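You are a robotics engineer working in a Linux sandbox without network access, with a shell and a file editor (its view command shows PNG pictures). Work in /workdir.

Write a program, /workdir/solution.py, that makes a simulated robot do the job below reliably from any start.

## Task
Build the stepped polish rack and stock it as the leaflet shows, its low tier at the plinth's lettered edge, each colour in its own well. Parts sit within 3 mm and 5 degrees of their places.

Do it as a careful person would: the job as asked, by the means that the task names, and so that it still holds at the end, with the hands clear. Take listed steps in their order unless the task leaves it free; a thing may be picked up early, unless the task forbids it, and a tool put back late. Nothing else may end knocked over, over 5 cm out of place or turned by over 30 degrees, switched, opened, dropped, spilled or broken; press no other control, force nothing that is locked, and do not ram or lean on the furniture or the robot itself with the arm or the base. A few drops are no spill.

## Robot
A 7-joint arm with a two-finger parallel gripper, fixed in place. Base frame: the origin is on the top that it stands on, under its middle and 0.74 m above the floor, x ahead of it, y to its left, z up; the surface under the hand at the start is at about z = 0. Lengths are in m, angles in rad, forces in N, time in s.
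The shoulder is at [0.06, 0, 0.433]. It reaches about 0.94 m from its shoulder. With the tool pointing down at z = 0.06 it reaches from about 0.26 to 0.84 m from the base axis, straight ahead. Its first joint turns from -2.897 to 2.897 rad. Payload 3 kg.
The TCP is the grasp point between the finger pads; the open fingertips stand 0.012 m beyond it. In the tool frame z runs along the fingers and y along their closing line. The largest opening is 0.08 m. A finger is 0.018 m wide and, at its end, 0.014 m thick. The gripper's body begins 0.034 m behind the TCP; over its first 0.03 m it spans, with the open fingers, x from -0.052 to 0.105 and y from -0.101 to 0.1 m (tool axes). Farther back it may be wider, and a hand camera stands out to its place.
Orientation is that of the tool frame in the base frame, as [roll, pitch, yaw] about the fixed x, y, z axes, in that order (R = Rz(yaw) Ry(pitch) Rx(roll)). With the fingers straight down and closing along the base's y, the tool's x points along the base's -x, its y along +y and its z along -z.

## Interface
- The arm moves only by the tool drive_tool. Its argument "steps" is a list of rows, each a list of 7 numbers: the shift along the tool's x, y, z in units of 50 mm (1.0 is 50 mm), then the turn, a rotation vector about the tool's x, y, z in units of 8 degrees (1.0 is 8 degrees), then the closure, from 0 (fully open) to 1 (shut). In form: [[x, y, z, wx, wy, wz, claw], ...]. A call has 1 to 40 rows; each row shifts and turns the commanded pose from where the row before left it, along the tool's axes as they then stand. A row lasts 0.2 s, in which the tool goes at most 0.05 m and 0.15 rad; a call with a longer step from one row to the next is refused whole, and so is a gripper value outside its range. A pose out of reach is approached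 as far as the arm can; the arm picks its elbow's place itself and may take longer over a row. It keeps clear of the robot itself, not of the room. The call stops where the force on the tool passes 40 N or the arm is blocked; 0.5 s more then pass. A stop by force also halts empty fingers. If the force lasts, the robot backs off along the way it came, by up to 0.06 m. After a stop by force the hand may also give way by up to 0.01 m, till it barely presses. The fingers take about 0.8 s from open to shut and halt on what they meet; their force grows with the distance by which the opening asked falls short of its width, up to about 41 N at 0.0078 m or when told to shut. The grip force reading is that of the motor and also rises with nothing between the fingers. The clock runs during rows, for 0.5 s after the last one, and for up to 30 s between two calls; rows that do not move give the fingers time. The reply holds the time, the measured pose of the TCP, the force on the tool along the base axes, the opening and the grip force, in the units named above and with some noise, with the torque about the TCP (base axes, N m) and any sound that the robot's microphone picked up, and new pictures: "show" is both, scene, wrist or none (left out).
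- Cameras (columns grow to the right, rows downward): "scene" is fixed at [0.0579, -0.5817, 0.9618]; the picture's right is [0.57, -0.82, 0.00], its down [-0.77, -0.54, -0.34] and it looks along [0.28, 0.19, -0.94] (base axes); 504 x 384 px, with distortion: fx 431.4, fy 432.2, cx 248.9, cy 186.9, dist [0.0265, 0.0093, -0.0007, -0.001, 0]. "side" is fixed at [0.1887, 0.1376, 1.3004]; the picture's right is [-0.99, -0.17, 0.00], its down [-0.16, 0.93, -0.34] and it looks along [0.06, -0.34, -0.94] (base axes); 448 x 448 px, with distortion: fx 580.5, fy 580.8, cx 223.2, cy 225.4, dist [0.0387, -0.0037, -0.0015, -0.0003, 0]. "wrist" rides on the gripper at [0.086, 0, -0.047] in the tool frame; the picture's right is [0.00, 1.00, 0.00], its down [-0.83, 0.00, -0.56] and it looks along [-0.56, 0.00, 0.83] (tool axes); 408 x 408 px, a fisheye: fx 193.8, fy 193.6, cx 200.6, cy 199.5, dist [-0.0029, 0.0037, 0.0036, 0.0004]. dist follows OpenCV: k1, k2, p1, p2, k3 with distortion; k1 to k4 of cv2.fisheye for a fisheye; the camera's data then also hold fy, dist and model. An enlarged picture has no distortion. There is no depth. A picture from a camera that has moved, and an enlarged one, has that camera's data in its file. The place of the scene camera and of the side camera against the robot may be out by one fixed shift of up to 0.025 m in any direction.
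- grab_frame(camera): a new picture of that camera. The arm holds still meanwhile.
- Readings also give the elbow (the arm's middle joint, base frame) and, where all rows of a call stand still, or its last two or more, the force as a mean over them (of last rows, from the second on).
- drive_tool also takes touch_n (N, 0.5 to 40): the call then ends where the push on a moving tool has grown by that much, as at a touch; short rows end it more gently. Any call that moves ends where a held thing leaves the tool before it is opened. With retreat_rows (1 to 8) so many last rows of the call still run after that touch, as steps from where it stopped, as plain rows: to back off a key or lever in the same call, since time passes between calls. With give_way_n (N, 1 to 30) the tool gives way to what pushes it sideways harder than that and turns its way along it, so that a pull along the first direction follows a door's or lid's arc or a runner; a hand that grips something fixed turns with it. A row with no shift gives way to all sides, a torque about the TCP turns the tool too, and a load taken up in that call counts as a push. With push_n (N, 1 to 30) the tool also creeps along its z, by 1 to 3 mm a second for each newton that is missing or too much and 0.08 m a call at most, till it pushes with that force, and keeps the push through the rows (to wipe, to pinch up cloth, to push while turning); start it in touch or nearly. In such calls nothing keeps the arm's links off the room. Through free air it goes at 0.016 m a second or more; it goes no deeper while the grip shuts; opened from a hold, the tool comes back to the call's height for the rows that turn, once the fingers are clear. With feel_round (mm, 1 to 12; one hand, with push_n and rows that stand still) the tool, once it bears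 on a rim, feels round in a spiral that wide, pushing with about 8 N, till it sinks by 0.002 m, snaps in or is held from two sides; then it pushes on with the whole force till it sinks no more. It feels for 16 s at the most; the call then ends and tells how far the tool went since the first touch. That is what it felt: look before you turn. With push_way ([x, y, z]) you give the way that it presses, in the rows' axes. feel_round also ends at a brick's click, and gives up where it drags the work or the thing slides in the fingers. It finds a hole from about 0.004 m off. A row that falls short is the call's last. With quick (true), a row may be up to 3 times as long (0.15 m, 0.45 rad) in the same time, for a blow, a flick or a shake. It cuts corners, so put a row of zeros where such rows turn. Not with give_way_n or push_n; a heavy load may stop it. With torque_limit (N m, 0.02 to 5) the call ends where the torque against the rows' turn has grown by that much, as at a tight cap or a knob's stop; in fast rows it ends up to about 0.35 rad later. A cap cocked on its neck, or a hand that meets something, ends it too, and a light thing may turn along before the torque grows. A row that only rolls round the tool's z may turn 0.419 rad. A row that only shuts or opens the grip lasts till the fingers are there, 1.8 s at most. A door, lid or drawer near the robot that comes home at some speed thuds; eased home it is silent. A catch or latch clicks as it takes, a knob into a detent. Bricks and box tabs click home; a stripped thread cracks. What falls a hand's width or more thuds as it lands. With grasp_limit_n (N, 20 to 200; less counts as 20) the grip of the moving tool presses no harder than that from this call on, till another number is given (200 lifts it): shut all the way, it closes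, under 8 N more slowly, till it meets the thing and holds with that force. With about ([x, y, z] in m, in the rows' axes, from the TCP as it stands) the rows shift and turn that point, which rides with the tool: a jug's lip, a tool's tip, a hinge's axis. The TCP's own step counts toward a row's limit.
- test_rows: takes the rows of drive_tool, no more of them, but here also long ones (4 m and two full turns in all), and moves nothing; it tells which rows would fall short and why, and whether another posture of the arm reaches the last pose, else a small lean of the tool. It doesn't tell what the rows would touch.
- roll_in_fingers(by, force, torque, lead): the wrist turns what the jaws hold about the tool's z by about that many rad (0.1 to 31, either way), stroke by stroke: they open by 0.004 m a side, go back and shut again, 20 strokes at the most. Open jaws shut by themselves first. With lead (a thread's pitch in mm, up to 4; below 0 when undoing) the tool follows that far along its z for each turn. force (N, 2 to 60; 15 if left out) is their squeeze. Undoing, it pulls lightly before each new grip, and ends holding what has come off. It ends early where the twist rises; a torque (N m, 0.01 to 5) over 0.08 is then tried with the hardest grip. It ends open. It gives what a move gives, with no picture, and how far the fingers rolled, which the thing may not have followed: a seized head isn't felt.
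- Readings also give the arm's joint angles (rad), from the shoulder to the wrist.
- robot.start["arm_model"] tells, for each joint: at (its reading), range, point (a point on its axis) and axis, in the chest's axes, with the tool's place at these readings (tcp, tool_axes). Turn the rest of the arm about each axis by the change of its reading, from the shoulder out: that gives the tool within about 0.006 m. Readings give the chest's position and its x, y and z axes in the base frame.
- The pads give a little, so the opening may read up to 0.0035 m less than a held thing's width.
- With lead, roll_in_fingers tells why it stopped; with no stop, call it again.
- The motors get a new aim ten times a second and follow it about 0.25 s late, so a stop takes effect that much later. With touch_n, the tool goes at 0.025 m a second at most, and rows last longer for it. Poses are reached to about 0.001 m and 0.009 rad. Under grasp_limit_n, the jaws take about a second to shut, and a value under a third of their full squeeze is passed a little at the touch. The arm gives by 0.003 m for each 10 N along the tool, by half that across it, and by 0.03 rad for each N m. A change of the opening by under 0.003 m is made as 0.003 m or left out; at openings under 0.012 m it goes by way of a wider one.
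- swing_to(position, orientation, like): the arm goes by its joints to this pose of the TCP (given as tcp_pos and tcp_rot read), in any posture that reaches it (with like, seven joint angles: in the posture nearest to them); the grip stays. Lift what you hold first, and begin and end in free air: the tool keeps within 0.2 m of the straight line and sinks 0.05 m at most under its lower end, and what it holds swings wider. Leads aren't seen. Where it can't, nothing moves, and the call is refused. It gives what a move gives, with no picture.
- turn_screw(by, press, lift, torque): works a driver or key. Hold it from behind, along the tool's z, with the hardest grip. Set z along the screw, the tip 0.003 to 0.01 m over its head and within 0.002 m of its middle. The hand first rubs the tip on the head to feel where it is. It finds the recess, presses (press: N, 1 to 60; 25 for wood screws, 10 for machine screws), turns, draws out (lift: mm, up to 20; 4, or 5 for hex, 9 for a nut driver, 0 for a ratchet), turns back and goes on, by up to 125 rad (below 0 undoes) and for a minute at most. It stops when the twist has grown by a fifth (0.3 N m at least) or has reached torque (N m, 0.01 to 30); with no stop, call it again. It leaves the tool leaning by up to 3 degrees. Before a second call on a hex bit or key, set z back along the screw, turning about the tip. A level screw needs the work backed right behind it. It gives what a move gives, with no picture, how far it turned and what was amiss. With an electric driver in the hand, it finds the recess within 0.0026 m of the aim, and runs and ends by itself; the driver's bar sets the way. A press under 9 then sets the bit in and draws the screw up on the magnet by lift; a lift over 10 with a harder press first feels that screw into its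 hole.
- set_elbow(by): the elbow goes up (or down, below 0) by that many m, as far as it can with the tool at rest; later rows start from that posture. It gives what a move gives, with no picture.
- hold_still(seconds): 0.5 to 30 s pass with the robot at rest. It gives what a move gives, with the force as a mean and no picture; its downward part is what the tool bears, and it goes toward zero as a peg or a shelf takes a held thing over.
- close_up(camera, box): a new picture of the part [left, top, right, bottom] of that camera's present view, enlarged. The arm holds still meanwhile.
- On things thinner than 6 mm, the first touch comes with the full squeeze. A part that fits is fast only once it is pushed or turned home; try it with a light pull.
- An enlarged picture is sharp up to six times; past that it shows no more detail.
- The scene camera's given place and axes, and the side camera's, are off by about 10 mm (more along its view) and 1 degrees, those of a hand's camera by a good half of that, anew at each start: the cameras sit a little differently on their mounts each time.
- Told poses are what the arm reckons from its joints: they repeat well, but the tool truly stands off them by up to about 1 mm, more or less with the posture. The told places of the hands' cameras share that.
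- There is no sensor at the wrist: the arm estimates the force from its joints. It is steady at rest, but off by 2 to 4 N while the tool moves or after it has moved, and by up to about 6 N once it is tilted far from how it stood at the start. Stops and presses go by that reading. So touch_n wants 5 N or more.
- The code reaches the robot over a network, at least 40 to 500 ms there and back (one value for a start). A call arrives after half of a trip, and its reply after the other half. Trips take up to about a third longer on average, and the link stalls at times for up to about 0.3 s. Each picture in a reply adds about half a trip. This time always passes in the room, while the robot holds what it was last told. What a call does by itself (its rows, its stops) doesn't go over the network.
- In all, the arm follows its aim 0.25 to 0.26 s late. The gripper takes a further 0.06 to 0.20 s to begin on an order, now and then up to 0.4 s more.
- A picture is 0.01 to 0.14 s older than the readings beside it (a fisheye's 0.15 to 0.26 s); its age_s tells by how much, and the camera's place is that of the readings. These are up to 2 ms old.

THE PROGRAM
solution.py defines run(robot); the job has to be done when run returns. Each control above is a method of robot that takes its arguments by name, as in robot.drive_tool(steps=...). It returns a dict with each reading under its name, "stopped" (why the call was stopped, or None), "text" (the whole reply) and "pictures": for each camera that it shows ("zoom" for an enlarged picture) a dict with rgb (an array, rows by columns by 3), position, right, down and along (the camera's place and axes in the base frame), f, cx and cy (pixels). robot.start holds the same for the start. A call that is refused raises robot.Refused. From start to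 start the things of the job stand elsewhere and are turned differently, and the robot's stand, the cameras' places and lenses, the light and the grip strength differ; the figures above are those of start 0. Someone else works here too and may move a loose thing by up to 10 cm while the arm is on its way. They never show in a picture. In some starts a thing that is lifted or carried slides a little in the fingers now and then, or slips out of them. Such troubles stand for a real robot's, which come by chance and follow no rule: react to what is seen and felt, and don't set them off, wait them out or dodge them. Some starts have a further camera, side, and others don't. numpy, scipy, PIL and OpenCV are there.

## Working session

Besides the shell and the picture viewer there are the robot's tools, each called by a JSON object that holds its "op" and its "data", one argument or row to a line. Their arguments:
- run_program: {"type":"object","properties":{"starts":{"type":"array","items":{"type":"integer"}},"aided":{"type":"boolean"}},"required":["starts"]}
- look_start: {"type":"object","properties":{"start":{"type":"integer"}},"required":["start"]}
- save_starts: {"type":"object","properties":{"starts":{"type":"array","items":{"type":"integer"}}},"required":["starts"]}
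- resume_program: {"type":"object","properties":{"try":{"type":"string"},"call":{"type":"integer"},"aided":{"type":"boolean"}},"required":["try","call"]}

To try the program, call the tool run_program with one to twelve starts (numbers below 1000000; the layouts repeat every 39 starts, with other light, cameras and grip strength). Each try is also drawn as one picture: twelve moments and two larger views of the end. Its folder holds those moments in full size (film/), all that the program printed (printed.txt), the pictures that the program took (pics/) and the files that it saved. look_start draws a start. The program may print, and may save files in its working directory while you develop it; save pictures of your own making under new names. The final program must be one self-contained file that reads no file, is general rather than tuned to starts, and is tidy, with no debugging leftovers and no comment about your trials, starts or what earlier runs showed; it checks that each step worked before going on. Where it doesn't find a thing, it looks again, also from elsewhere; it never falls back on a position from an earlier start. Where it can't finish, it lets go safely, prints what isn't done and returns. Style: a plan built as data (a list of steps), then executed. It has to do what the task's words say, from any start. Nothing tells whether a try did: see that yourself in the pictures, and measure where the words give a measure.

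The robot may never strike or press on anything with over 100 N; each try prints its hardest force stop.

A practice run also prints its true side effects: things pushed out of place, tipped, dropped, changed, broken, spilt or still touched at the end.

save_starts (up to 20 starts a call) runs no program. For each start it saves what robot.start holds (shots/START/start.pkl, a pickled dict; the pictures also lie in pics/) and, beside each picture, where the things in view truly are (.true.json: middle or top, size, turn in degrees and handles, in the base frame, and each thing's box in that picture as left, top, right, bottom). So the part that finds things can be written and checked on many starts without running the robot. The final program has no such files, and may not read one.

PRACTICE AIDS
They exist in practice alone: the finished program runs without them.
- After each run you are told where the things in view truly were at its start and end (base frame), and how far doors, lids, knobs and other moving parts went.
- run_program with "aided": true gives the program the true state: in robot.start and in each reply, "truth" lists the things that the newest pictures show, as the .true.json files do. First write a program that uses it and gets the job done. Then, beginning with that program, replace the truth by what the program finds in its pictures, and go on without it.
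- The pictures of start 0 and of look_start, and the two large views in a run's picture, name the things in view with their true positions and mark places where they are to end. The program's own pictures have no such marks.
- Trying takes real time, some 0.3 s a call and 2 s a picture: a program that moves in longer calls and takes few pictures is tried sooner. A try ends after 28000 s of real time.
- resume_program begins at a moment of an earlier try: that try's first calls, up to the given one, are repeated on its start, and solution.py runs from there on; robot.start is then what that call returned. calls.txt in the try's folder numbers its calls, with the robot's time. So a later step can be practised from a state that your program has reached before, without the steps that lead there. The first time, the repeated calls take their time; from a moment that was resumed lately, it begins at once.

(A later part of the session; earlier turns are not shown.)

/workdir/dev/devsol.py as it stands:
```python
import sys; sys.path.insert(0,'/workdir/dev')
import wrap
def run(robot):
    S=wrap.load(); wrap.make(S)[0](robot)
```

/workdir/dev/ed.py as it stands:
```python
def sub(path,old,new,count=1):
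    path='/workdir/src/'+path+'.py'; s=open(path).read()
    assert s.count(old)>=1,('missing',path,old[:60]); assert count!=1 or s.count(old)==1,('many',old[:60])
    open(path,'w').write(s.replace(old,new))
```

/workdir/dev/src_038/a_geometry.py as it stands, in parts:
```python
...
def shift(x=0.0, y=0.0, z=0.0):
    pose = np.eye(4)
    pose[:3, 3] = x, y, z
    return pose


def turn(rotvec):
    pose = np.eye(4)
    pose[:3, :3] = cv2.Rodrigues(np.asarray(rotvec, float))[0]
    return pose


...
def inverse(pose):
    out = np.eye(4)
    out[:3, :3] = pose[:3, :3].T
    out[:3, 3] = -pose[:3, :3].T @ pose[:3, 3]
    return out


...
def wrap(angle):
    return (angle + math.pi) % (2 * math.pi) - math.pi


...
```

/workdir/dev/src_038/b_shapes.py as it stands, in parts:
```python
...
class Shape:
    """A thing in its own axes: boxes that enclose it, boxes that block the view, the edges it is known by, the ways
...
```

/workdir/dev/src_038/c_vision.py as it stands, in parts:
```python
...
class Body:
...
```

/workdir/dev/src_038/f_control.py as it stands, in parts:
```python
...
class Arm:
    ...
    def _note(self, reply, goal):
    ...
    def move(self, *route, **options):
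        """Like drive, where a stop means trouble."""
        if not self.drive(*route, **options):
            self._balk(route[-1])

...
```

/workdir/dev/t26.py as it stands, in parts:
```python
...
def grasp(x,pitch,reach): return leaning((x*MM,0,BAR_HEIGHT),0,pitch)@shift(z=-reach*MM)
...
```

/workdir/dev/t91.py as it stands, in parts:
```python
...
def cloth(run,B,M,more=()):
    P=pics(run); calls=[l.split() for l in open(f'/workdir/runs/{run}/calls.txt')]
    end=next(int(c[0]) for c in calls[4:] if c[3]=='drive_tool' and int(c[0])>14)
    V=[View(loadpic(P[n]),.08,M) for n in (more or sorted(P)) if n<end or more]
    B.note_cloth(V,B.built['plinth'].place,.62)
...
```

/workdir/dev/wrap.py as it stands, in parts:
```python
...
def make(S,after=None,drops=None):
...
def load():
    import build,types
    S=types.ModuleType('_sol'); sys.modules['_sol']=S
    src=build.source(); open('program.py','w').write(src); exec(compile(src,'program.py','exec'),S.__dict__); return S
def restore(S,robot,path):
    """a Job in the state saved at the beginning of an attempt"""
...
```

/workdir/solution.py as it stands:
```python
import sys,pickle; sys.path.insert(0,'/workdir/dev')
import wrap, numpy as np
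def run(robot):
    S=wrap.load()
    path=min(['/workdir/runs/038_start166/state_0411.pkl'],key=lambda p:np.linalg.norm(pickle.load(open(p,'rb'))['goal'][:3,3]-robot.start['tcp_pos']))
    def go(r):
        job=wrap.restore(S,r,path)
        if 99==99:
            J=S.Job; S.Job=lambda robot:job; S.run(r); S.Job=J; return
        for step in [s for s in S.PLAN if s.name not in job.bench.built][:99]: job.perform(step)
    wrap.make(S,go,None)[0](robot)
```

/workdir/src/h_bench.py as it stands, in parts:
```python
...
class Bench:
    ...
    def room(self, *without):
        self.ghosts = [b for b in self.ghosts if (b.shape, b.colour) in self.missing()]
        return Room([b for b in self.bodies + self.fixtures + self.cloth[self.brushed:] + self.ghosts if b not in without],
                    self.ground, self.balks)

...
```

```bash
cd /workdir && grep -v "review\|fit \|seated?" runs/039_start166/log.txt | cut -c1-230 | head -60
```

```text
STEP green bottle #0 t=0
   #1 TILT of rail at 63: 0
   #1 TILT of rail at 98: 0
   #1 TILT of rail at 133: 0
   #1 swing ended off by [-0.    0.21 -0.   -0.17  0.15  0.21 -1.34]
   #1 swing_to t=573 F=[-1.6, 0.7, 0.1] w=0.0 the held thing left the tool; the commanded pose is now the measured one at [0.4291, -0.0648, 0.2046] []
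PRINT another viewpoint is needed: the arm falls short (the held thing left the tool; the commanded pose is now the measured one)
STEP green bottle #10 t=586
  take #10 t=586 bottle green [430.61 -65.18  42.16] w 15 tool z [-0.17 -0.   -0.98] at [ 0.  0. 57.] cost 0.2 0.2 [-0.12  0.32 -0.04  2.65 -0.02  0.35 -3.25]
   confirm [0.05 0.22 0.28] 0.84 0.76
   took w 14.3 F 40.1
   grip slid [-0.09  0.   -0.3   1.79  5.02 -0.59] w 14.3 sup 0.91
   rack share 0.75 of 779
   #30 drive_tool t=613 F=[1.0, 1.2, 2.2] w=0.0143 stopped in row 8: the force on the tool changed by as much as was asked; the com at [0.2278, 0.2668, 0.1379] []
   lowered: short -0.1 [1.0, 1.2, 2.2]
   rack share 0.75 of 645
STEP teal bottle #36 t=618
  take #36 t=618 bottle teal [ 280.37 -131.29   34.1 ] w 15 tool z [ 0.26 -0.   -0.97] at [ 0.  0. 57.] cost 0.5 0.9 [-0.44  0.22 -0.07  2.94  0.08  0.25 -0.06]
   confirm [0.34 1.17 0.45] 0.88 0.86
   took w 14.3 F 39.8
   grip slid [-0.04 -0.    0.74  0.43  3.43  0.59] w 14.3 sup 0.92
   rack share 0.75 of 1163
   #56 drive_tool t=648 F=[1.8, 2.3, 1.9] w=0.0143 stopped in row 8: the force on the tool changed by as much as was asked; the com at [0.2596, 0.2316, 0.1367] []
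   lowered: short -0.2 [1.8, 2.3, 1.9]
   rack share 0.77 of 994
STEP blue bottle #62 t=653
  take #62 t=653 bottle blue [417.99  21.8   42.36] w 15 tool z [-0.17 -0.   -0.98] at [ 0.  0. 57.] cost 0.4 0.7 [ 0.08  0.29 -0.01  2.7   0.04  0.32 -3.13]
   confirm [-0.33  0.53 -0.02] 0.79 0.81
   took w 14.0 F 40.4
   grip slid [-0.3  -0.   -0.15 -2.51  5.48 -0.33] w 14.0 sup 0.87
   rack share 0.78 of 715
   #83 drive_tool t=682 F=[-0.9, 1.0, 0.4] w=0.014 stopped in row 8: the force on the tool changed by as much as was asked; the com at [0.2915, 0.1967, 0.1376] []
   lowered: short -0.2 [-0.9, 1.0, 0.4]
   rack share 0.74 of 596
STEP purple bottle #89 t=686
  take #89 t=686 bottle purple [391.36 -36.5   42.18] w 15 tool z [-0.17 -0.   -0.98] at [ 0.  0. 57.] cost 0.2 0.2 [-0.01  0.26 -0.09  2.78 -0.14  0.26 -3.36]
   confirm [-0.4   0.92  0.04] 0.85 0.87
   took w 14.0 F 40.7
   #101 off goal by 1.0 mm 0.002 rad [ 0.18 -0.62 -0.77] [-0.1   0.16 -0.01  2.8  -0.18  0.35 -3.34]
   grip slid [-1.44  0.    1.44 -3.08 23.1   0.57] w 14.0 sup 0.84
   rack share 0.82 of 799
   #109 drive_tool t=712 F=[-0.5, 1.9, 0.6] w=0.014 stopped in row 7: the force on the tool changed by as much as was asked; the com at [0.264, 0.2998, 0.1724] []
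   lowered: short 0.9 [-0.5, 1.9, 0.6]
   #113 off goal by 1.1 mm 0.002 rad [-0.99  0.45 -0.05] [ 0.93 -0.06  0.03  2.75  0.06  0.59 -2.96]
   rack share 0.78 of 572
STEP pink bottle #115 t=717
  take #115 t=717 bottle pink [383.63 -91.57  42.14] w 15 tool z [ 0. -0. -1.] at [ 0.  0. 57.] cost 0.3 0.4 [-0.3   0.27  0.    2.86 -0.09  0.   -3.35]
   confirm [-0.36  1.75  0.54] 0.89 0.71
   took w 14.0 F 39.5
   grip slid [-0.71 -0.   -0.07 -3.13 12.48  0.39] w 14.0 sup 0.93
   rack share 0.72 of 996
   #135 drive_tool t=744 F=[0.2, 1.6, 1.1] w=0.014 stopped in row 8: the force on the tool changed by as much as was asked; the com at [0.2964, 0.2664, 0.1733] []
   lowered: short 0.7 [0.2, 1.6, 1.1]
   rack share 0.70 of 722
STEP black bottle #141 t=749
  take #141 t=749 bottle black [360.18  75.53  42.34] w 15 tool z [ 0. -0. -1.] at [ 0.  0. 57.] cost 0.3 0.2 [ 0.25  0.25  0.    2.94  0.   -0.05 -1.07]
   confirm [-0.54  0.54  0.08] 0.82 0.69
   took w 14.3 F 40.1
   grip slid [-0.79  0.    0.39 -4.91  6.29  0.03] w 14.3 sup 0.86
   rack share 0.72 of 912
```

View /workdir/runs/039_start166/film.png

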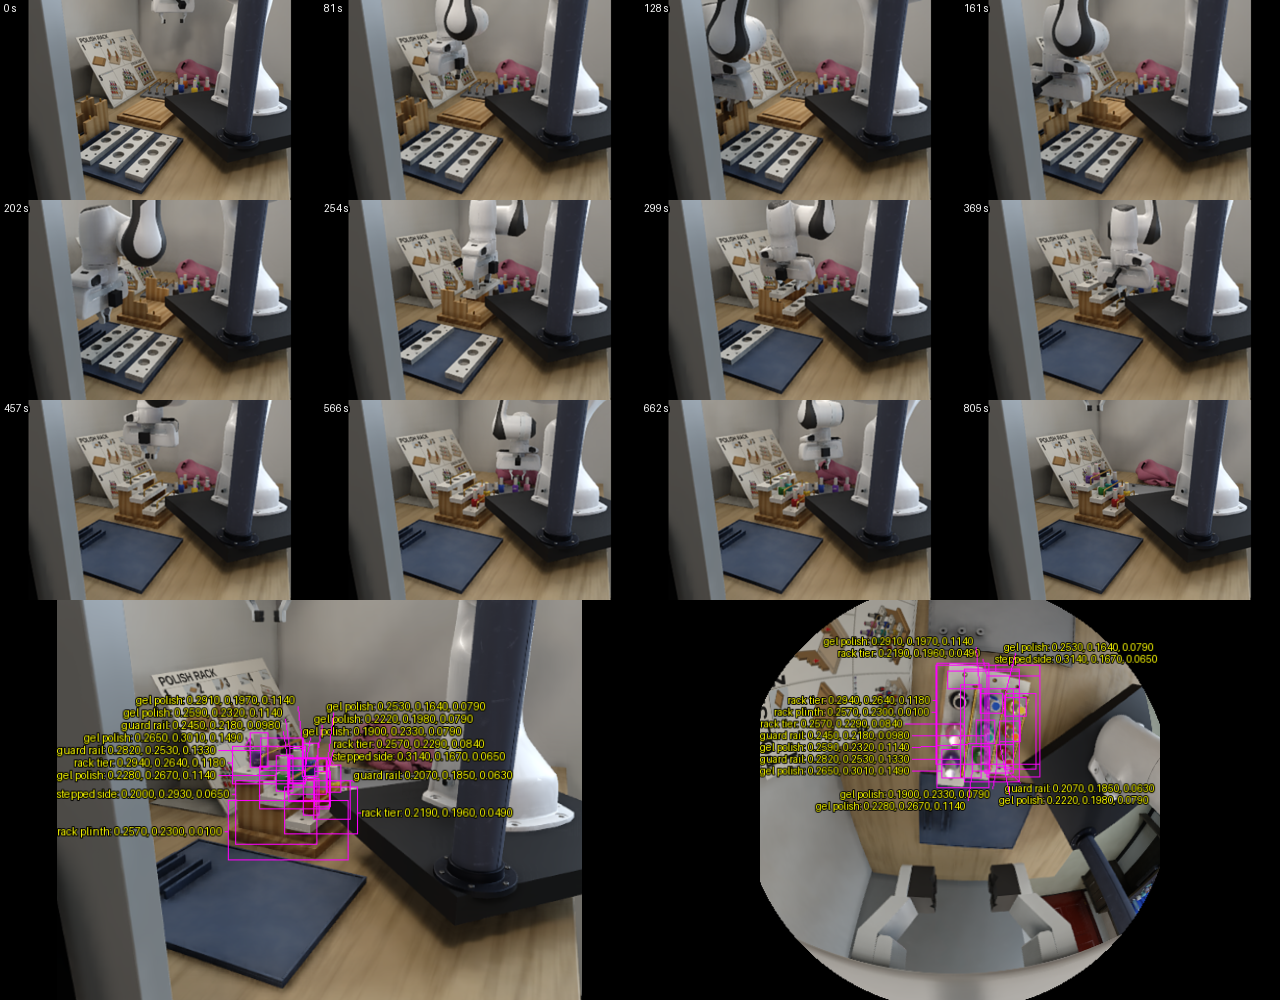

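```bash
cd /workdir && ls runs/038_start166/state_03*; cat > dev/clothsol.py <<'E'
import sys,pickle; sys.path.insert(0,'/workdir/dev')
import wrap, numpy as np, math
def run(robot):
    S=wrap.load()
    def go(r):
        job=wrap.restore(S,r,'/workdir/runs/038_start166/state_0398.pkl')
        job.bench.cloth=[S.Body(S.Shape('cloth',so),p) for so,p in pickle.load(open('/workdir/runs/038_start166/state_0411.pkl','rb'))['cloth']]
        insert=S.Job.insert; seen=[]
        def toppling(job,step,leg):
            if not seen:
                seen.append(1); arm=job.arm
                d=np.array([.8,-.6,0]); base=np.array([.448,-.072,.022])
                part=arm.goal@S.inverse(job.grasp.pose)
                R=S.turn(np.cross(S.EZ,d)*.55)
                goal=S.shift(*base)@R@S.shift(*-part[:3,3])@part@job.grasp.pose
                arm.move(S.shift(z=.05)@goal,goal,stride=.01)
                arm.robot.drive_tool(steps=[[0]*6+[.5]]); arm.robot.drive_tool(steps=[[0,0,-.4,0,0,0,.5]]*4)
                arm._note(arm.robot.drive_tool(steps=[[0]*6+[1]]),None)
            return insert(job,step,leg)
        S.Job.insert=toppling
        S.Job=lambda robot:job; S.run(r)
    wrap.make(S,go,None)[0](robot)
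E
cp dev/clothsol.py solution.py
```

```text
runs/038_start166/state_0317.pkl
runs/038_start166/state_0344.pkl
runs/038_start166/state_0371.pkl
runs/038_start166/state_0398.pkl
```

{"op": "resume_program", "data": {
  "try": "038_start166",
  "call": 398,
  "aided": true
}}

```text
start 166: the program ran to its end; ended at 815 s after 208 calls; force stops 0; side effects: none; picture: runs/040_start166/film.png
truly, at the start (base frame, m): rack plinth middle [0.248, 0.222, 0.01], turned -48.0 degrees; stepped side middle [0.11, 0.458, 0.066], turned -137.0 degrees; stepped side middle [0.147, 0.492, 0.066], turned -137.0 degrees; rack tier middle [-0.038, 0.321, 0.016], turned -47.0 degrees; guard rail middle [0.456, 0.066, 0.026], turned -41.0 degrees; gel polish middle [0.342, -0.064, 0.042], turned -41.0 degrees; gel polish middle [0.468, -0.021, 0.042], turned -41.0 degrees; gel polish middle [0.354, -0.01, 0.042], turned 150.0 degrees; rack tier middle [0.016, 0.371, 0.016], turned -47.0 degrees; guard rail middle [0.479, 0.092, 0.026], turned -41.0 degrees; gel polish middle [0.429, -0.064, 0.042], turned -41.0 degrees; gel polish middle [0.281, -0.129, 0.034], turned 125.0 degrees; gel polish middle [0.418, 0.023, 0.042], turned -41.0 degrees; rack tier middle [0.07, 0.421, 0.016], turned -47.0 degrees; guard rail middle [0.502, 0.118, 0.026], turned -41.0 degrees; gel polish middle [0.391, -0.035, 0.042], turned -129.0 degrees
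truly, at the end (base frame, m): rack plinth middle [0.257, 0.23, 0.01], turned -48.0 degrees; stepped side middle [0.314, 0.167, 0.065], turned -48.0 degrees; stepped side middle [0.2, 0.293, 0.065], turned -48.0 degrees; rack tier middle [0.257, 0.229, 0.084], turned -47.0 degrees; guard rail middle [0.207, 0.185, 0.063], turned 132.0 degrees; gel polish middle [0.19, 0.233, 0.079], turned 18.0 degrees; gel polish middle [0.222, 0.198, 0.079], turned 13.0 degrees; gel polish middle [0.253, 0.164, 0.079], turned -134.0 degrees; rack tier middle [0.219, 0.196, 0.049], turned -48.0 degrees; guard rail middle [0.245, 0.218, 0.098], turned -47.0 degrees; gel polish middle [0.227, 0.266, 0.114], turned 39.0 degrees; gel polish middle [0.26, 0.231, 0.114], turned -159.0 degrees; gel polish middle [0.291, 0.197, 0.114], turned 4.0 degrees; rack tier middle [0.294, 0.264, 0.118], turned -48.0 degrees; guard rail middle [0.282, 0.253, 0.133], turned 132.0 degrees; gel polish middle [0.265, 0.301, 0.149], turned -102.0 degrees
green bottle: the part slipped out of the fingers
The rack is built and stocked.
```

```bash
cd /workdir && grep -v "review\|fit \|seated?" runs/040_start166/log.txt | cut -c1-200 | head -24; cp dev/devsol.py solution.py
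```

```text
STEP green bottle #0 t=0
  take #0 t=0 bottle green [429.63 -66.33  42.14] w 15 tool z [ 0.26 -0.   -0.97] at [ 0.  0. 57.] cost 0.2 0.2 [-0.21  0.33  0.02  2.6   0.18  0.46  0.16]
   #1 TILT of rail at 63: 0
   #1 TILT of rail at 98: 0
   #1 TILT of rail at 133: 0
   confirm [-0.81  1.23  0.28] 0.90 0.95
   took w 14.0 F 40.4
   #13 drive_tool t=571 F=[2.1, 1.2, 3.1] w=0.0 stopped in row 13: the held thing left the tool; the commanded pose is now the m at [0.4669, -0.087, 0.1214] []
PRINT green bottle: the part slipped out of the fingers
STEP green bottle #13 t=571
STEP green bottle #24 t=588
   rack share 0.75 of 3008
STEP green bottle #32 t=600
  take #32 t=600 bottle green [450.6  -72.4   42.12] w 15 tool z [ 0.26 -0.   -0.97] at [ 0.  0. 57.] cost 0.2 0.2 [-0.16  0.36 -0.03  2.53  0.23  0.5   0.18]
   confirm [ 0.07 -0.19  0.32] 0.85 0.92
   took w 14.3 F 39.9
   grip slid [-0.76  0.    0.18 -3.47  6.6   0.33] w 14.3 sup 0.93
   rack share 0.76 of 1191
   #52 drive_tool t=628 F=[0.5, 1.9, 3.3] w=0.0143 stopped in row 8: the force on the tool changed by as much as was asked; the com at [0.2283, 0.2664, 0.1373] []
   lowered: short 0.0 [0.5, 1.9, 3.3]
   rack share 0.79 of 1009
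STEP teal bottle #58 t=633
  take #58 t=633 bottle teal [ 280.37 -131.29   34.1 ] w 15 tool z [ 0.26 -0.   -0.97] at [ 0.  0. 57.] cost 0.3 0.9 [-0.42  0.22 -0.08  2.94  0.09  0.25 -0.08]
   confirm [0.8  1.34 0.51] 0.91 0.83
```

```bash
cd /workdir && python3 - <<'E'
s=open('dev/clothsol.py').read()
s=s.replace("seen.append(1); arm=job.arm","arm=job.arm").replace("                arm.robot.drive_tool(steps=[[0]*6+[.5]]);","                seen.append(1); arm.robot.drive_tool(steps=[[0]*6+[.5]]);").replace("*.55)","*.7)")
open('dev/clothsol.py','w').write(s)
E
cp dev/clothsol.py solution.py
```

```text
(no output)
```

{"op": "resume_program", "data": {
  "try": "038_start166",
  "call": 398,
  "aided": true
}}

```text
start 166: the program ran to its end; ended at 929 s after 270 calls; force stops 0; side effects: none; picture: runs/041_start166/film.png
truly, at the start (base frame, m): rack plinth middle [0.248, 0.222, 0.01], turned -48.0 degrees; stepped side middle [0.11, 0.458, 0.066], turned -137.0 degrees; stepped side middle [0.147, 0.492, 0.066], turned -137.0 degrees; rack tier middle [-0.038, 0.321, 0.016], turned -47.0 degrees; guard rail middle [0.456, 0.066, 0.026], turned -41.0 degrees; gel polish middle [0.342, -0.064, 0.042], turned -41.0 degrees; gel polish middle [0.468, -0.021, 0.042], turned -41.0 degrees; gel polish middle [0.354, -0.01, 0.042], turned 150.0 degrees; rack tier middle [0.016, 0.371, 0.016], turned -47.0 degrees; guard rail middle [0.479, 0.092, 0.026], turned -41.0 degrees; gel polish middle [0.429, -0.064, 0.042], turned -41.0 degrees; gel polish middle [0.281, -0.129, 0.034], turned 125.0 degrees; gel polish middle [0.418, 0.023, 0.042], turned -41.0 degrees; rack tier middle [0.07, 0.421, 0.016], turned -47.0 degrees; guard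 rail middle [0.502, 0.118, 0.026], turned -41.0 degrees; gel polish middle [0.391, -0.035, 0.042], turned -129.0 degrees
truly, at the end (base frame, m): rack plinth middle [0.257, 0.23, 0.01], turned -48.0 degrees; stepped side middle [0.314, 0.167, 0.065], turned -48.0 degrees; stepped side middle [0.2, 0.293, 0.065], turned -48.0 degrees; rack tier middle [0.257, 0.229, 0.084], turned -47.0 degrees; guard rail middle [0.207, 0.185, 0.063], turned 132.0 degrees; gel polish middle [0.19, 0.233, 0.079], turned 18.0 degrees; gel polish middle [0.222, 0.198, 0.079], turned 13.0 degrees; gel polish middle [0.253, 0.164, 0.079], turned -134.0 degrees; rack tier middle [0.219, 0.196, 0.049], turned -48.0 degrees; guard rail middle [0.245, 0.218, 0.098], turned -47.0 degrees; gel polish middle [0.227, 0.267, 0.114], turned -106.0 degrees; gel polish middle [0.259, 0.232, 0.114], turned -156.0 degrees; gel polish middle [0.291, 0.197, 0.114], turned 3.0 degrees; rack tier middle [0.294, 0.263, 0.118], turned -48.0 degrees; guard rail middle [0.282, 0.252, 0.133], turned 132.0 degrees; gel polish middle [0.264, 0.3, 0.149], turned -102.0 degrees
green bottle: the part slipped out of the fingers
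the arm falls short (stopped in row 2: the arm was blocked (hand on something outside); the commanded pose is now the measured one)
green bottle: the part does not sit right
The rack is built and stocked.
```

```bash
cd /workdir && grep -v "review\|fit " runs/041_start166/log.txt | cut -c1-230 | head -70; cp dev/devsol.py solution.py
```

```text
STEP green bottle #0 t=0
  take #0 t=0 bottle green [429.63 -66.33  42.14] w 15 tool z [ 0.26 -0.   -0.97] at [ 0.  0. 57.] cost 0.2 0.2 [-0.21  0.33  0.02  2.6   0.18  0.46  0.16]
   #1 TILT of rail at 63: 0
   #1 TILT of rail at 98: 0
   #1 TILT of rail at 133: 0
   confirm [-0.89  1.45  0.42] 0.88 0.95
   took w 13.8 F 39.3
   #13 off goal by 3.3 mm 0.005 rad [ 0.66  0.32 -3.19] [-0.34  0.89  0.02  1.8   0.22  1.39  0.03]
   #15 drive_tool t=576 F=[0.0, 2.2, 2.7] w=0.0398 stopped in row 2: the arm was blocked (hand on something outside); the commanded at [0.482, -0.0965, 0.0714] []
PRINT green bottle: the part slipped out of the fingers
   #17 drive_tool t=578 F=[0.3, 2.1, 2.4] w=0.0 stopped in row 2: the arm was blocked (hand on something outside); the commanded at [0.4815, -0.0961, 0.0733] []
PRINT the arm falls short (stopped in row 2: the arm was blocked (hand on something outside); the commanded pose is now the measured one)
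STEP green bottle #17 t=578
   TRUTH gel polish [480. -93.  25.] yaw -129.0 tilt 90 [0.008, 0.041] nearest known 3 mm
STEP green bottle #27 t=595
   rack share 0.75 of 2995
   seated? yellow bottle [ -0.72  -0.19  -0.36  -2.49 -13.54  -0.95] 0.73 326
   seated? orange bottle [-0.61 -0.35 -0.6   1.17 -3.14 -4.56] 0.82 422
   seated? red bottle [  0.19  -0.41  -0.37   2.26 -19.1   -2.44] 0.76 360
   seated? rail of the top tier [  0.16  -0.52  -1.12 -50.19   1.78  -3.4 ] 0.93 218
   seated? rail of the middle tier [  0.51  -0.85  -1.52 -39.21  -9.97  -2.12] 0.92 534
   seated? rail of the low tier [ -0.18   0.48  -0.49  14.66 -28.79  -2.7 ] 0.78 423
STEP green bottle #35 t=606
  take #35 t=606 bottle green [479.09 -93.22  22.08] w 15 tool z [-0.39 -0.89  0.24] at [ 4.14  9.31 47.1 ] cost 2.7 0.3 [-0.15  0.53 -0.02  2.38 -1.18  0.51  1.58]
   confirm [-0.87  1.17  2.24] 0.70 0.94
   took w 13.5 F 40.7
   grip slid [-0.51 -0.    1.03 -0.16 17.39  0.77] w 13.5 sup 0.69
   #55 drive_tool t=650 F=[-2.1, 1.6, 2.2] w=0.0135 stopped in row 9: the force on the tool changed by as much as was asked; the com at [0.0784, 0.4339, 0.0306] []
   lowered: short -0.5 [-2.1, 1.6, 2.2]
   #57 off goal by 1.3 mm 0.001 rad [ 0.69  0.95 -0.5 ] [ 1.54  0.64  0.07  2.28 -0.93  0.62  1.69]
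STEP green bottle #57 t=653
  take #57 t=653 bottle green [ 70.84 421.32  22.61] w 15 tool z [-0.  -0.8 -0.6] at [ 0.01  6.01 57.22] cost 0.6 1.2 [1.34 0.65 0.04 2.15 0.43 0.94 0.28]
   confirm [ 1.63  1.64 -0.41] 0.81 0.97
   took w 13.8 F 40.1
   grip slid [-0.74 -0.01 -0.96 -2.8  21.27  3.21] w 13.8 sup 0.78
   #75 drive_tool t=687 F=[-1.7, 2.6, 0.8] w=0.0138 stopped in row 9: the force on the tool changed by as much as was asked; the com at [0.0679, 0.4277, 0.0658] []
   lowered: short -1.2 [-1.7, 2.6, 0.8]
STEP green bottle #77 t=690
  take #77 t=690 bottle green [ 70.87 421.31  42.76] w 15 tool z [-0.17 -0.   -0.98] at [ 0.  0. 57.] cost 0.2 0.1 [ 1.54  0.38  0.01  2.51  0.11  0.42 -2.98]
   confirm [-0.6   0.6  -0.18] 0.82 0.72
   #86 off goal by 1.1 mm 0.004 rad [ 0.31  0.35 -1.04] [ 1.51  0.55  0.03  2.45  0.09  0.31 -3.  ]
   #89 off goal by 1.1 mm 0.004 rad [ 0.52  0.31 -0.98] [ 1.5   0.51  0.04  2.47  0.07  0.34 -2.99]
   took w 14.3 F 39.8
   grip slid [-1.27 -0.    0.95  3.59 19.06 -0.23] w 14.3 sup 0.80
   rack share 0.72 of 790
   #98 drive_tool t=715 F=[0.0, 1.3, -0.3] w=0.0143 stopped in row 8: the force on the tool changed by as much as was asked; the com at [0.2268, 0.2665, 0.1377] []
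   lowered: short 0.8 [0.0, 1.3, -0.3]
   #101 off goal by 1.0 mm 0.002 rad [-0.68  0.77  0.  ] [ 1.01  0.04  0.    2.89  0.13  0.37 -2.99]
   #102 off goal by 1.1 mm 0.003 rad [-0.89  0.71  0.04] [ 1.   -0.04  0.    2.9   0.11  0.44 -2.97]
   rack share 0.71 of 649
   seated? green bottle [  0.49   0.12  -0.05   6.17 -19.13   1.25] 0.66 80
PRINT green bottle: the part does not sit right
STEP green bottle #104 t=720
   rack share 0.68 of 2968
   seated? green bottle [ 0.25 -0.91  0.28 -8.86 -9.06 -3.21] 0.64 322
STEP teal bottle #113 t=738
   rack share 0.77 of 2990
   seated? green bottle [-0.65  0.05 -0.56 -3.12 -5.06  0.69] 0.81 326
   seated? yellow bottle [-0.89 -0.01 -0.04  2.92 -8.62  0.39] 0.76 328
   seated? orange bottle [-0.43 -0.38 -0.28  2.52 -4.06 -1.28] 0.82 430
   seated? red bottle [-0.72 -0.39 -0.71  2.48  1.46  7.86] 0.75 354
   seated? rail of the top tier [ -0.02  -0.59  -1.18 -52.     0.52  -5.23] 0.95 259
   seated? rail of the middle tier [  0.56  -1.02  -2.   -49.64  -3.31   1.63] 0.94 528
   seated? rail of the low tier [-0.04  0.39 -0.53 11.97 -4.98  0.23] 0.80 418
STEP teal bottle #121 t=746
  take #121 t=746 bottle teal [ 280.37 -131.29   34.1 ] w 15 tool z [ 0.26 -0.   -0.97] at [ 0.  0. 57.] cost 0.3 0.9 [-0.53  0.22 -0.01  2.94 -0.01  0.24 -0.01]
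   confirm [0.35 1.38 0.6 ] 0.87 0.83
   took w 13.0 F 39.5
   grip slid [  3.18  -0.13 -16.28  -7.12  13.83  -3.36] w 13.0 sup 0.95
   rack share 0.77 of 1156
```

```bash
cd /workdir/dev && python3 - <<'E'
from ed import sub
sub('h_bench','''        """Lets the hand brush some more of the cloth from now on, if there is any that it still keeps clear of."""
        self.brushed, self.phantoms = self.brushed + 1, []
        return self.brushed <= len(self.cloth)''','''        """Lets the hand come closer to the cloth, whose outline is only rough; tells whether that leaves more room."""
        self.waived, self.phantoms = self.waived + 1, []
        return self.waived <= len(self.cloth)''')
sub('h_bench','self.cloth[self.brushed:]','self.cloth[self.waived:]')
sub('h_bench','self.leeway, self.brushed =','self.leeway, self.waived =')
E
grep -n "brushed" ../src/*; cp devsol.py ../solution.py; cat brief.sh
```

```text
#!/bin/bash
# brief.sh NNN : the notable lines of a batch's logs
for d in /workdir/runs/$1_*; do echo "== $(basename $d) $(grep ^real $d/log.txt) refused $(grep -c REFUSED $d/log.txt)"
grep -E "PRINT|STRAIGHTEN|TRUTH|INJECT|examined|Error|stopped|TILT.*: [4-9]$|rack share 0\.[0-4]" $d/log.txt | grep -v "changed by as much" | cut -c1-${2:-150}; done
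for r in /workdir/runs/$1_*; do grep "lowered: short" $r/log.txt | awk '{printf "%s ", $3}'; for h in 63 98 133; do grep "TILT of rail at $h" $r/log.txt 2>/dev/null| tail -1 | awk '{printf " tilt %s", $NF}'; done; echo; done; date
```

{"op": "run_program", "data": {
  "starts": [172,173,177,180,183],
  "aided": true
}}

```text
start 172: the program ran to its end; ended at 910 s after 520 calls; force stops 0; side effects: none; picture: runs/042_start172/film.png
truly, at the start (base frame, m): rack plinth middle [0.316, -0.379, 0.01], turned -86.0 degrees; stepped side middle [0.403, -0.098, 0.066], turned 176.0 degrees; stepped side middle [0.453, -0.102, 0.066], turned 176.0 degrees; rack tier middle [0.202, -0.085, 0.016], turned -94.0 degrees; guard rail middle [0.38, -0.63, 0.026], turned -90.0 degrees; gel polish middle [0.092, -0.561, 0.034], turned 75.0 degrees; gel polish middle [0.346, -0.718, 0.042], turned 136.0 degrees; gel polish middle [0.272, -0.551, 0.042], turned 110.0 degrees; rack tier middle [0.275, -0.09, 0.016], turned -94.0 degrees; guard rail middle [0.415, -0.63, 0.026], turned -90.0 degrees; gel polish middle [0.265, -0.696, 0.042], turned -90.0 degrees; gel polish middle [0.207, -0.564, 0.042], turned -90.0 degrees; gel polish middle [0.31, -0.666, 0.042], turned 154.0 degrees; rack tier middle [0.349, -0.095, 0.016], turned -94.0 degrees; guard rail middle [0.45, -0.63, 0.026], turned -90.0 degrees; gel polish middle [0.265, -0.63, 0.042], turned -90.0 degrees
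truly, at the end (base frame, m): rack plinth middle [0.316, -0.379, 0.01], turned -86.0 degrees; stepped side middle [0.31, -0.295, 0.065], turned -86.0 degrees; stepped side middle [0.322, -0.464, 0.065], turned -86.0 degrees; rack tier middle [0.366, -0.375, 0.118], turned -86.0 degrees; guard rail middle [0.3, -0.38, 0.098], turned -86.0 degrees; gel polish middle [0.267, -0.336, 0.079], turned -101.0 degrees; gel polish middle [0.271, -0.383, 0.079], turned -102.0 degrees; gel polish middle [0.274, -0.429, 0.079], turned -153.0 degrees; rack tier middle [0.316, -0.379, 0.084], turned -86.0 degrees; guard rail middle [0.35, -0.376, 0.133], turned -86.0 degrees; gel polish middle [0.317, -0.331, 0.114], turned -76.0 degrees; gel polish middle [0.319, -0.379, 0.114], turned -57.0 degrees; gel polish middle [0.323, -0.425, 0.114], turned 173.0 degrees; rack tier middle [0.267, -0.383, 0.049], turned -86.0 degrees; guard rail middle [0.251, -0.384, 0.063], turned -86.0 degrees; gel polish middle [0.367, -0.328, 0.149], turned -23.0 degrees
The rack is built and stocked.

start 173: the program ran to its end; ended at 938 s after 527 calls; force stops 0; side effects: none; picture: runs/042_start173/film.png
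truly, at the start (base frame, m): rack plinth middle [0.343, -0.126, 0.01], turned 36.0 degrees; stepped side middle [0.384, 0.154, 0.066], turned 175.0 degrees; stepped side middle [0.434, 0.15, 0.066], turned 175.0 degrees; rack tier middle [0.182, 0.172, 0.016], turned -95.0 degrees; guard rail middle [0.38, -0.38, 0.026], turned -90.0 degrees; gel polish middle [0.207, -0.38, 0.042], turned -90.0 degrees; gel polish middle [0.311, -0.462, 0.042], turned -17.0 degrees; gel polish middle [0.265, -0.314, 0.042], turned -90.0 degrees; rack tier middle [0.256, 0.165, 0.016], turned -95.0 degrees; guard rail middle [0.415, -0.38, 0.026], turned -90.0 degrees; gel polish middle [0.265, -0.446, 0.042], turned -90.0 degrees; gel polish middle [0.126, -0.327, 0.034], turned -52.0 degrees; gel polish middle [0.323, -0.38, 0.042], turned -90.0 degrees; rack tier middle [0.33, 0.159, 0.016], turned -95.0 degrees; guard rail middle [0.45, -0.38, 0.026], turned -90.0 degrees; gel polish middle [0.265, -0.38, 0.042], turned -90.0 degrees
truly, at the end (base frame, m): rack plinth middle [0.343, -0.126, 0.01], turned 36.0 degrees; stepped side middle [0.274, -0.176, 0.065], turned 36.0 degrees; stepped side middle [0.412, -0.076, 0.065], turned 36.0 degrees; rack tier middle [0.313, -0.086, 0.118], turned 36.0 degrees; guard rail middle [0.352, -0.139, 0.098], turned -144.0 degrees; gel polish middle [0.331, -0.192, 0.079], turned -142.0 degrees; gel polish middle [0.368, -0.164, 0.079], turned -26.0 degrees; gel polish middle [0.407, -0.137, 0.079], turned 10.0 degrees; rack tier middle [0.343, -0.126, 0.084], turned 36.0 degrees; guard rail middle [0.381, -0.179, 0.063], turned -144.0 degrees; gel polish middle [0.302, -0.15, 0.114], turned 126.0 degrees; gel polish middle [0.34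, -0.123, 0.114], turned -4.0 degrees; gel polish middle [0.379, -0.095, 0.114], turned 6.0 degrees; rack tier middle [0.372, -0.167, 0.049], turned 36.0 degrees; guard rail middle [0.322, -0.099, 0.133], turned 36.0 degrees; gel polish middle [0.272, -0.111, 0.149], turned -64.0 degrees
The rack is built and stocked.

start 177: the program ran to its end; ended at 946 s after 543 calls; force stops 0; side effects: none; picture: runs/042_start177/film.png
truly, at the start (base frame, m): rack plinth middle [0.264, 0.235, 0.01], turned 166.0 degrees; stepped side middle [0.094, 0.463, 0.066], turned -138.0 degrees; stepped side middle [0.131, 0.497, 0.066], turned -138.0 degrees; rack tier middle [-0.055, 0.327, 0.016], turned -48.0 degrees; guard rail middle [0.467, 0.071, 0.026], turned -45.0 degrees; gel polish middle [0.382, -0.072, 0.042], turned 64.0 degrees; gel polish middle [0.504, -0.011, 0.042], turned -141.0 degrees; gel polish middle [0.339, 0.036, 0.042], turned -45.0 degrees; rack tier middle [0.0, 0.377, 0.016], turned -48.0 degrees; guard rail middle [0.491, 0.095, 0.026], turned -45.0 degrees; gel polish middle [0.432, -0.057, 0.042], turned -45.0 degrees; gel polish middle [0.252, -0.105, 0.034], turned 127.0 degrees; gel polish middle [0.453, 0.005, 0.042], turned -145.0 degrees; rack tier middle [0.055, 0.427, 0.016], turned -48.0 degrees; guard rail middle [0.516, 0.12, 0.026], turned -45.0 degrees; gel polish middle [0.385, -0.011, 0.042], turned -45.0 degrees
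truly, at the end (base frame, m): rack plinth middle [0.26, 0.231, 0.01], turned 168.0 degrees; stepped side middle [0.177, 0.247, 0.065], turned 168.0 degrees; stepped side middle [0.344, 0.213, 0.065], turned 168.0 degrees; rack tier middle [0.26, 0.231, 0.084], turned 168.0 degrees; guard rail middle [0.264, 0.246, 0.098], turned 168.0 degrees; gel polish middle [0.316, 0.266, 0.079], turned -53.0 degrees; gel polish middle [0.27, 0.275, 0.079], turned -2.0 degrees; gel polish middle [0.224, 0.285, 0.079], turned -28.0 degrees; rack tier middle [0.271, 0.279, 0.049], turned 169.0 degrees; guard rail middle [0.274, 0.296, 0.063], turned -11.0 degrees; gel polish middle [0.305, 0.217, 0.114], turned -133.0 degrees; gel polish middle [0.26, 0.227, 0.114], turned -111.0 degrees; gel polish middle [0.214, 0.236, 0.114], turned -63.0 degrees; rack tier middle [0.251, 0.182, 0.118], turned 168.0 degrees; guard rail middle [0.254, 0.197, 0.133], turned 168.0 degrees; gel polish middle [0.296, 0.168, 0.149], turned 37.0 degrees
rail of the middle tier: the rack is not where it was
rail of the middle tier: the arm falls short (out of reach)
rail of the middle tier: the arm falls short (out of reach)
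The rack is built and stocked.

start 180: the program ran to its end; ended at 1146 s after 733 calls; force stops 0; side effects: none; picture: runs/042_start180/film.png
truly, at the start (base frame, m): rack plinth middle [0.315, -0.015, 0.01], turned -90.0 degrees; stepped side middle [0.393, 0.246, 0.066], turned 172.0 degrees; stepped side middle [0.443, 0.239, 0.066], turned 172.0 degrees; rack tier middle [0.193, 0.275, 0.016], turned -98.0 degrees; guard rail middle [0.38, -0.28, 0.026], turned -90.0 degrees; gel polish middle [0.213, -0.267, 0.042], turned 76.0 degrees; gel polish middle [0.317, -0.364, 0.042], turned 125.0 degrees; gel polish middle [0.265, -0.214, 0.042], turned -90.0 degrees; rack tier middle [0.267, 0.264, 0.016], turned -98.0 degrees; guard rail middle [0.415, -0.28, 0.026], turned -90.0 degrees; gel polish middle [0.265, -0.346, 0.042], turned -90.0 degrees; gel polish middle [0.109, -0.237, 0.034], turned -126.0 degrees; gel polish middle [0.323, -0.28, 0.042], turned -90.0 degrees; rack tier middle [0.34, 0.254, 0.016], turned -98.0 degrees; guard rail middle [0.45, -0.28, 0.026], turned -90.0 degrees; gel polish middle [0.269, -0.272, 0.042], turned 36.0 degrees
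truly, at the end (base frame, m): rack plinth middle [0.353, -0.015, 0.01], turned -90.0 degrees; stepped side middle [0.353, -0.1, 0.065], turned -90.0 degrees; stepped side middle [0.353, 0.07, 0.065], turned -90.0 degrees; rack tier middle [0.404, -0.015, 0.118], turned -90.0 degrees; guard rail middle [0.288, -0.014, 0.063], turned 90.0 degrees; gel polish middle [0.308, 0.033, 0.079], turned 118.0 degrees; gel polish middle [0.308, -0.015, 0.079], turned -173.0 degrees; gel polish middle [0.308, -0.062, 0.079], turned -178.0 degrees; rack tier middle [0.354, -0.016, 0.084], turned -90.0 degrees; guard rail middle [0.338, -0.016, 0.098], turned -90.0 degrees; gel polish middle [0.359, 0.031, 0.114], turned 44.0 degrees; gel polish middle [0.358, -0.016, 0.114], turned -48.0 degrees; gel polish middle [0.358, -0.063, 0.114], turned -28.0 degrees; rack tier middle [0.304, -0.014, 0.049], turned -90.0 degrees; guard rail middle [0.388, -0.015, 0.133], turned -90.0 degrees; gel polish middle [0.407, 0.032, 0.149], turned 115.0 degrees
rail of the top tier: the part slipped out of the fingers
rail of the top tier: the part is not where it was
black bottle: the part is not where it was
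black bottle: the fingers did not close on the part
black bottle: there is no way to take the part as it seems to lie
The rack is built and stocked.

start 183: the program ran to its end; ended at 993 s after 622 calls; force stops 0; side effects: none; picture: runs/042_start183/film.png
truly, at the start (base frame, m): rack plinth middle [0.322, -0.107, 0.01], turned -88.0 degrees; stepped side middle [0.388, 0.151, 0.066], turned -178.0 degrees; stepped side middle [0.438, 0.153, 0.066], turned -178.0 degrees; rack tier middle [0.186, 0.145, 0.016], turned -88.0 degrees; guard rail middle [0.38, -0.38, 0.026], turned -90.0 degrees; gel polish middle [0.047, -0.372, 0.034], turned -121.0 degrees; gel polish middle [0.3, -0.459, 0.042], turned -144.0 degrees; gel polish middle [0.265, -0.314, 0.042], turned -90.0 degrees; rack tier middle [0.26, 0.147, 0.016], turned -88.0 degrees; guard rail middle [0.415, -0.38, 0.026], turned -90.0 degrees; gel polish middle [0.237, -0.44, 0.042], turned -158.0 degrees; gel polish middle [0.121, -0.337, 0.034], turned -121.0 degrees; gel polish middle [0.323, -0.38, 0.042], turned -90.0 degrees; rack tier middle [0.334, 0.15, 0.016], turned -88.0 degrees; guard rail middle [0.45, -0.38, 0.026], turned -90.0 degrees; gel polish middle [0.237, -0.358, 0.042], turned 107.0 degrees
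truly, at the end (base frame, m): rack plinth middle [0.345, -0.106, 0.01], turned -88.0 degrees; stepped side middle [0.343, -0.022, 0.065], turned -88.0 degrees; stepped side middle [0.348, -0.191, 0.065], turned -88.0 degrees; rack tier middle [0.395, -0.105, 0.118], turned -88.0 degrees; guard rail middle [0.329, -0.108, 0.098], turned -88.0 degrees; gel polish middle [0.297, -0.061, 0.079], turned -162.0 degrees; gel polish middle [0.299, -0.108, 0.079], turned -48.0 degrees; gel polish middle [0.301, -0.155, 0.079], turned 3.0 degrees; rack tier middle [0.345, -0.107, 0.084], turned -88.0 degrees; guard rail middle [0.28, -0.108, 0.063], turned 92.0 degrees; gel polish middle [0.347, -0.06, 0.114], turned -61.0 degrees; gel polish middle [0.349, -0.107, 0.114], turned -17.0 degrees; gel polish middle [0.35, -0.155, 0.114], turned 134.0 degrees; rack tier middle [0.296, -0.108, 0.049], turned -88.0 degrees; guard rail middle [0.379, -0.106, 0.133], turned -88.0 degrees; gel polish middle [0.397, -0.058, 0.149], turned 154.0 degrees
low tier: the part does not sit right
top tier: the part is not where it was
The rack is built and stocked.
```

```bash
cd /workdir && dev/brief.sh 042 190; grep -v "review\|fit \|seated?" runs/042_start177/log.txt | sed -n '/STEP rail of the middle/,/STEP rail of the top/p' | cut -c1-240
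```

```text
== 042_start172 real 1049 s, cpu 133, rss 696 MB, clock 910, calls 519 refused 1
   #229 TILT of rail at 98: 6
   STRAIGHTEN
PRINT The rack is built and stocked.
== 042_start173 real 1147 s, cpu 184, rss 731 MB, clock 938, calls 525 refused 2
PRINT The rack is built and stocked.
== 042_start177 real 1134 s, cpu 161, rss 682 MB, clock 946, calls 540 refused 3
   rack share 0.16 of 1196
PRINT rail of the middle tier: the rack is not where it was
   #228 TILT of rail at 63: 5
PRINT rail of the middle tier: the arm falls short (out of reach)
PRINT rail of the middle tier: the arm falls short (out of reach)
PRINT The rack is built and stocked.
== 042_start180 real 1419 s, cpu 308, rss 688 MB, clock 1146, calls 731 refused 2
PRINT rail of the top tier: the part slipped out of the fingers
   examined [ 425.71 -286.28   22.61] [-0.    0.8  -0.61] 0.80 697
   TRUTH guard rail [ 426. -286.   21.] yaw -93.0 tilt 129 [0.008, 0.035] nearest known 2 mm
PRINT rail of the top tier: the part is not where it was
   examined [418.35  45.95 112.69] [-0.01  0.01  1.  ] 0.79 614
   #351 TILT of rail at 133: 5
   STRAIGHTEN
PRINT black bottle: the part is not where it was
   examined [391.91 224.17  42.43] [ 0.01  0.04 -1.  ] 0.35 285
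   examined [451.53 221.37  35.97] [ 0.3   0.78 -0.55] 0.46 368
PRINT black bottle: the fingers did not close on the part
   examined [437.65 228.06  50.27] [-0.07  0.58 -0.81] 0.47 348
PRINT black bottle: there is no way to take the part as it seems to lie
   examined [443.9  274.92  20.7 ] [0.03 0.97 0.26] 0.39 537
   examined [444.93 229.38  28.2 ] [ 0.01  0.87 -0.49] 0.40 450
PRINT The rack is built and stocked.
== 042_start183 real 1198 s, cpu 221, rss 736 MB, clock 993, calls 620 refused 2
   rack share 0.44 of 269
PRINT low tier: the part does not sit right
PRINT top tier: the part is not where it was
PRINT The rack is built and stocked.
1.1 1.0 0.6 0.7 0.0 3.6 -0.3 -0.2 -0.4 0.4 0.2 -1.2 -1.0 -0.6 -0.8 0.5 0.1  tilt 0 tilt 0 tilt 0
1.4 0.7 0.9 0.7 0.8 0.2 -0.2 -0.3 0.0 0.2 0.2 0.1 0.5 0.1 -0.2 0.0 0.9 0.6  tilt 0 tilt 0 tilt 0
1.1 1.1 0.8 0.5 0.3 0.3 15.6 -0.3 -0.2 -0.7 0.3 -0.8 0.1 -0.6 0.6 0.1 -0.4 -0.4  tilt 5 tilt 0 tilt 0
0.8 1.1 0.1 -0.0 0.3 0.7 -0.2 -5.8 1.2 0.7 0.3 0.3 0.4 0.2 0.1 -0.8 0.4 -0.2  tilt 0 tilt 0 tilt 0
1.3 0.9 1.2 0.5 6.4 0.0 -0.4 0.2 0.2 -0.1 -0.1 0.9 -0.1 -0.1 -0.4 -0.3 -0.5 -0.1 -0.1  tilt 0 tilt 0 tilt 0
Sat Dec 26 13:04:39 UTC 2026
STEP rail of the middle tier #198 t=390
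  take #198 t=390 rail  [466.76  70.56  26.22] w 5 tool z [ 0. -0. -1.] at [15.   0.  34.5] cost 0.4 0.4 [ 0.22  0.43 -0.01  2.64  0.05  0.07  0.95]
   confirm [-1.01  1.15 -0.2 ] 0.75 
   took w 4.2 F 38.3
   #214 off goal by 2.7 mm 0.019 rad [ 0.36 -2.57 -0.75] [ 0.58  0.16  0.16  2.92 -0.28  0.06 -1.87]
   grip slid [-2.25 -0.17  5.39 31.02  7.14  1.59] w 5.3 sup 0.60
   rack share 0.88 of 1150
   #220 off goal by 1.0 mm 0.003 rad [ 0.    1.03 -0.08] [ 0.77  0.27 -0.03  2.89 -0.39 -0.05 -1.77]
   #221 drive_tool t=431 F=[2.3, 2.8, 1.3] w=0.0039 stopped in row 3: the force on the tool changed by as much as was asked; the com at [0.2794, 0.2461, 0.125] []
   lowered: short 15.6 [2.3, 2.8, 1.3]
   #222 off goal by 1.6 mm 0.006 rad [-1.01  1.3  -0.01] [ 0.57  0.16  0.16  2.92 -0.33  0.07 -1.83]
   grip slid [ -2.55   0.32   6.03 -51.53   7.33  -3.02] w 3.9 sup 0.73
   rack share 0.16 of 1196
PRINT rail of the middle tier: the rack is not where it was
STEP rail of the middle tier #227 t=434
   #228 TILT of rail at 63: 5
   #228 off goal by 1.4 mm 0.014 rad [-1.25 -0.2   0.5 ] [ 0.45  0.03  0.37  2.81 -0.04  0.3  -2.05]
   rack share 0.64 of 2567
   grip slid [ -1.69   0.14   8.46 -17.68  13.02   3.3 ] w 3.6 sup 0.62
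   rack share 0.68 of 1094
   #245 off goal by 11.1 mm 0.005 rad [  1.19  -1.65 -10.86] [ 0.75  0.23 -0.01  2.88 -0.5   0.04 -1.69]
PRINT rail of the middle tier: the arm falls short (out of reach)
STEP rail of the middle tier #245 t=471
   #246 off goal by 11.3 mm 0.007 rad [-0.8   1.28 11.21] [ 0.52  0.04  0.29  2.93 -0.19  0.18 -1.93]
PRINT rail of the middle tier: the arm falls short (out of reach)
STEP rail of the middle tier #246 t=472
   grip slid [ 5.12  0.08 -8.35 10.63  6.93 -1.48] w 3.9 sup 0.93
   rack share 0.87 of 1086
   #255 TILT of rail at 98: 0
   #255 drive_tool t=484 F=[0.1, -0.7, 3.0] w=0.0039 stopped in row 8: the force on the tool changed by as much as was asked; the com at [0.2829, 0.2421, 0.1225] []
   lowered: short -0.3 [0.1, -0.7, 3.0]
   rack share 0.81 of 1535
STEP rail of the top tier #264 t=492
```

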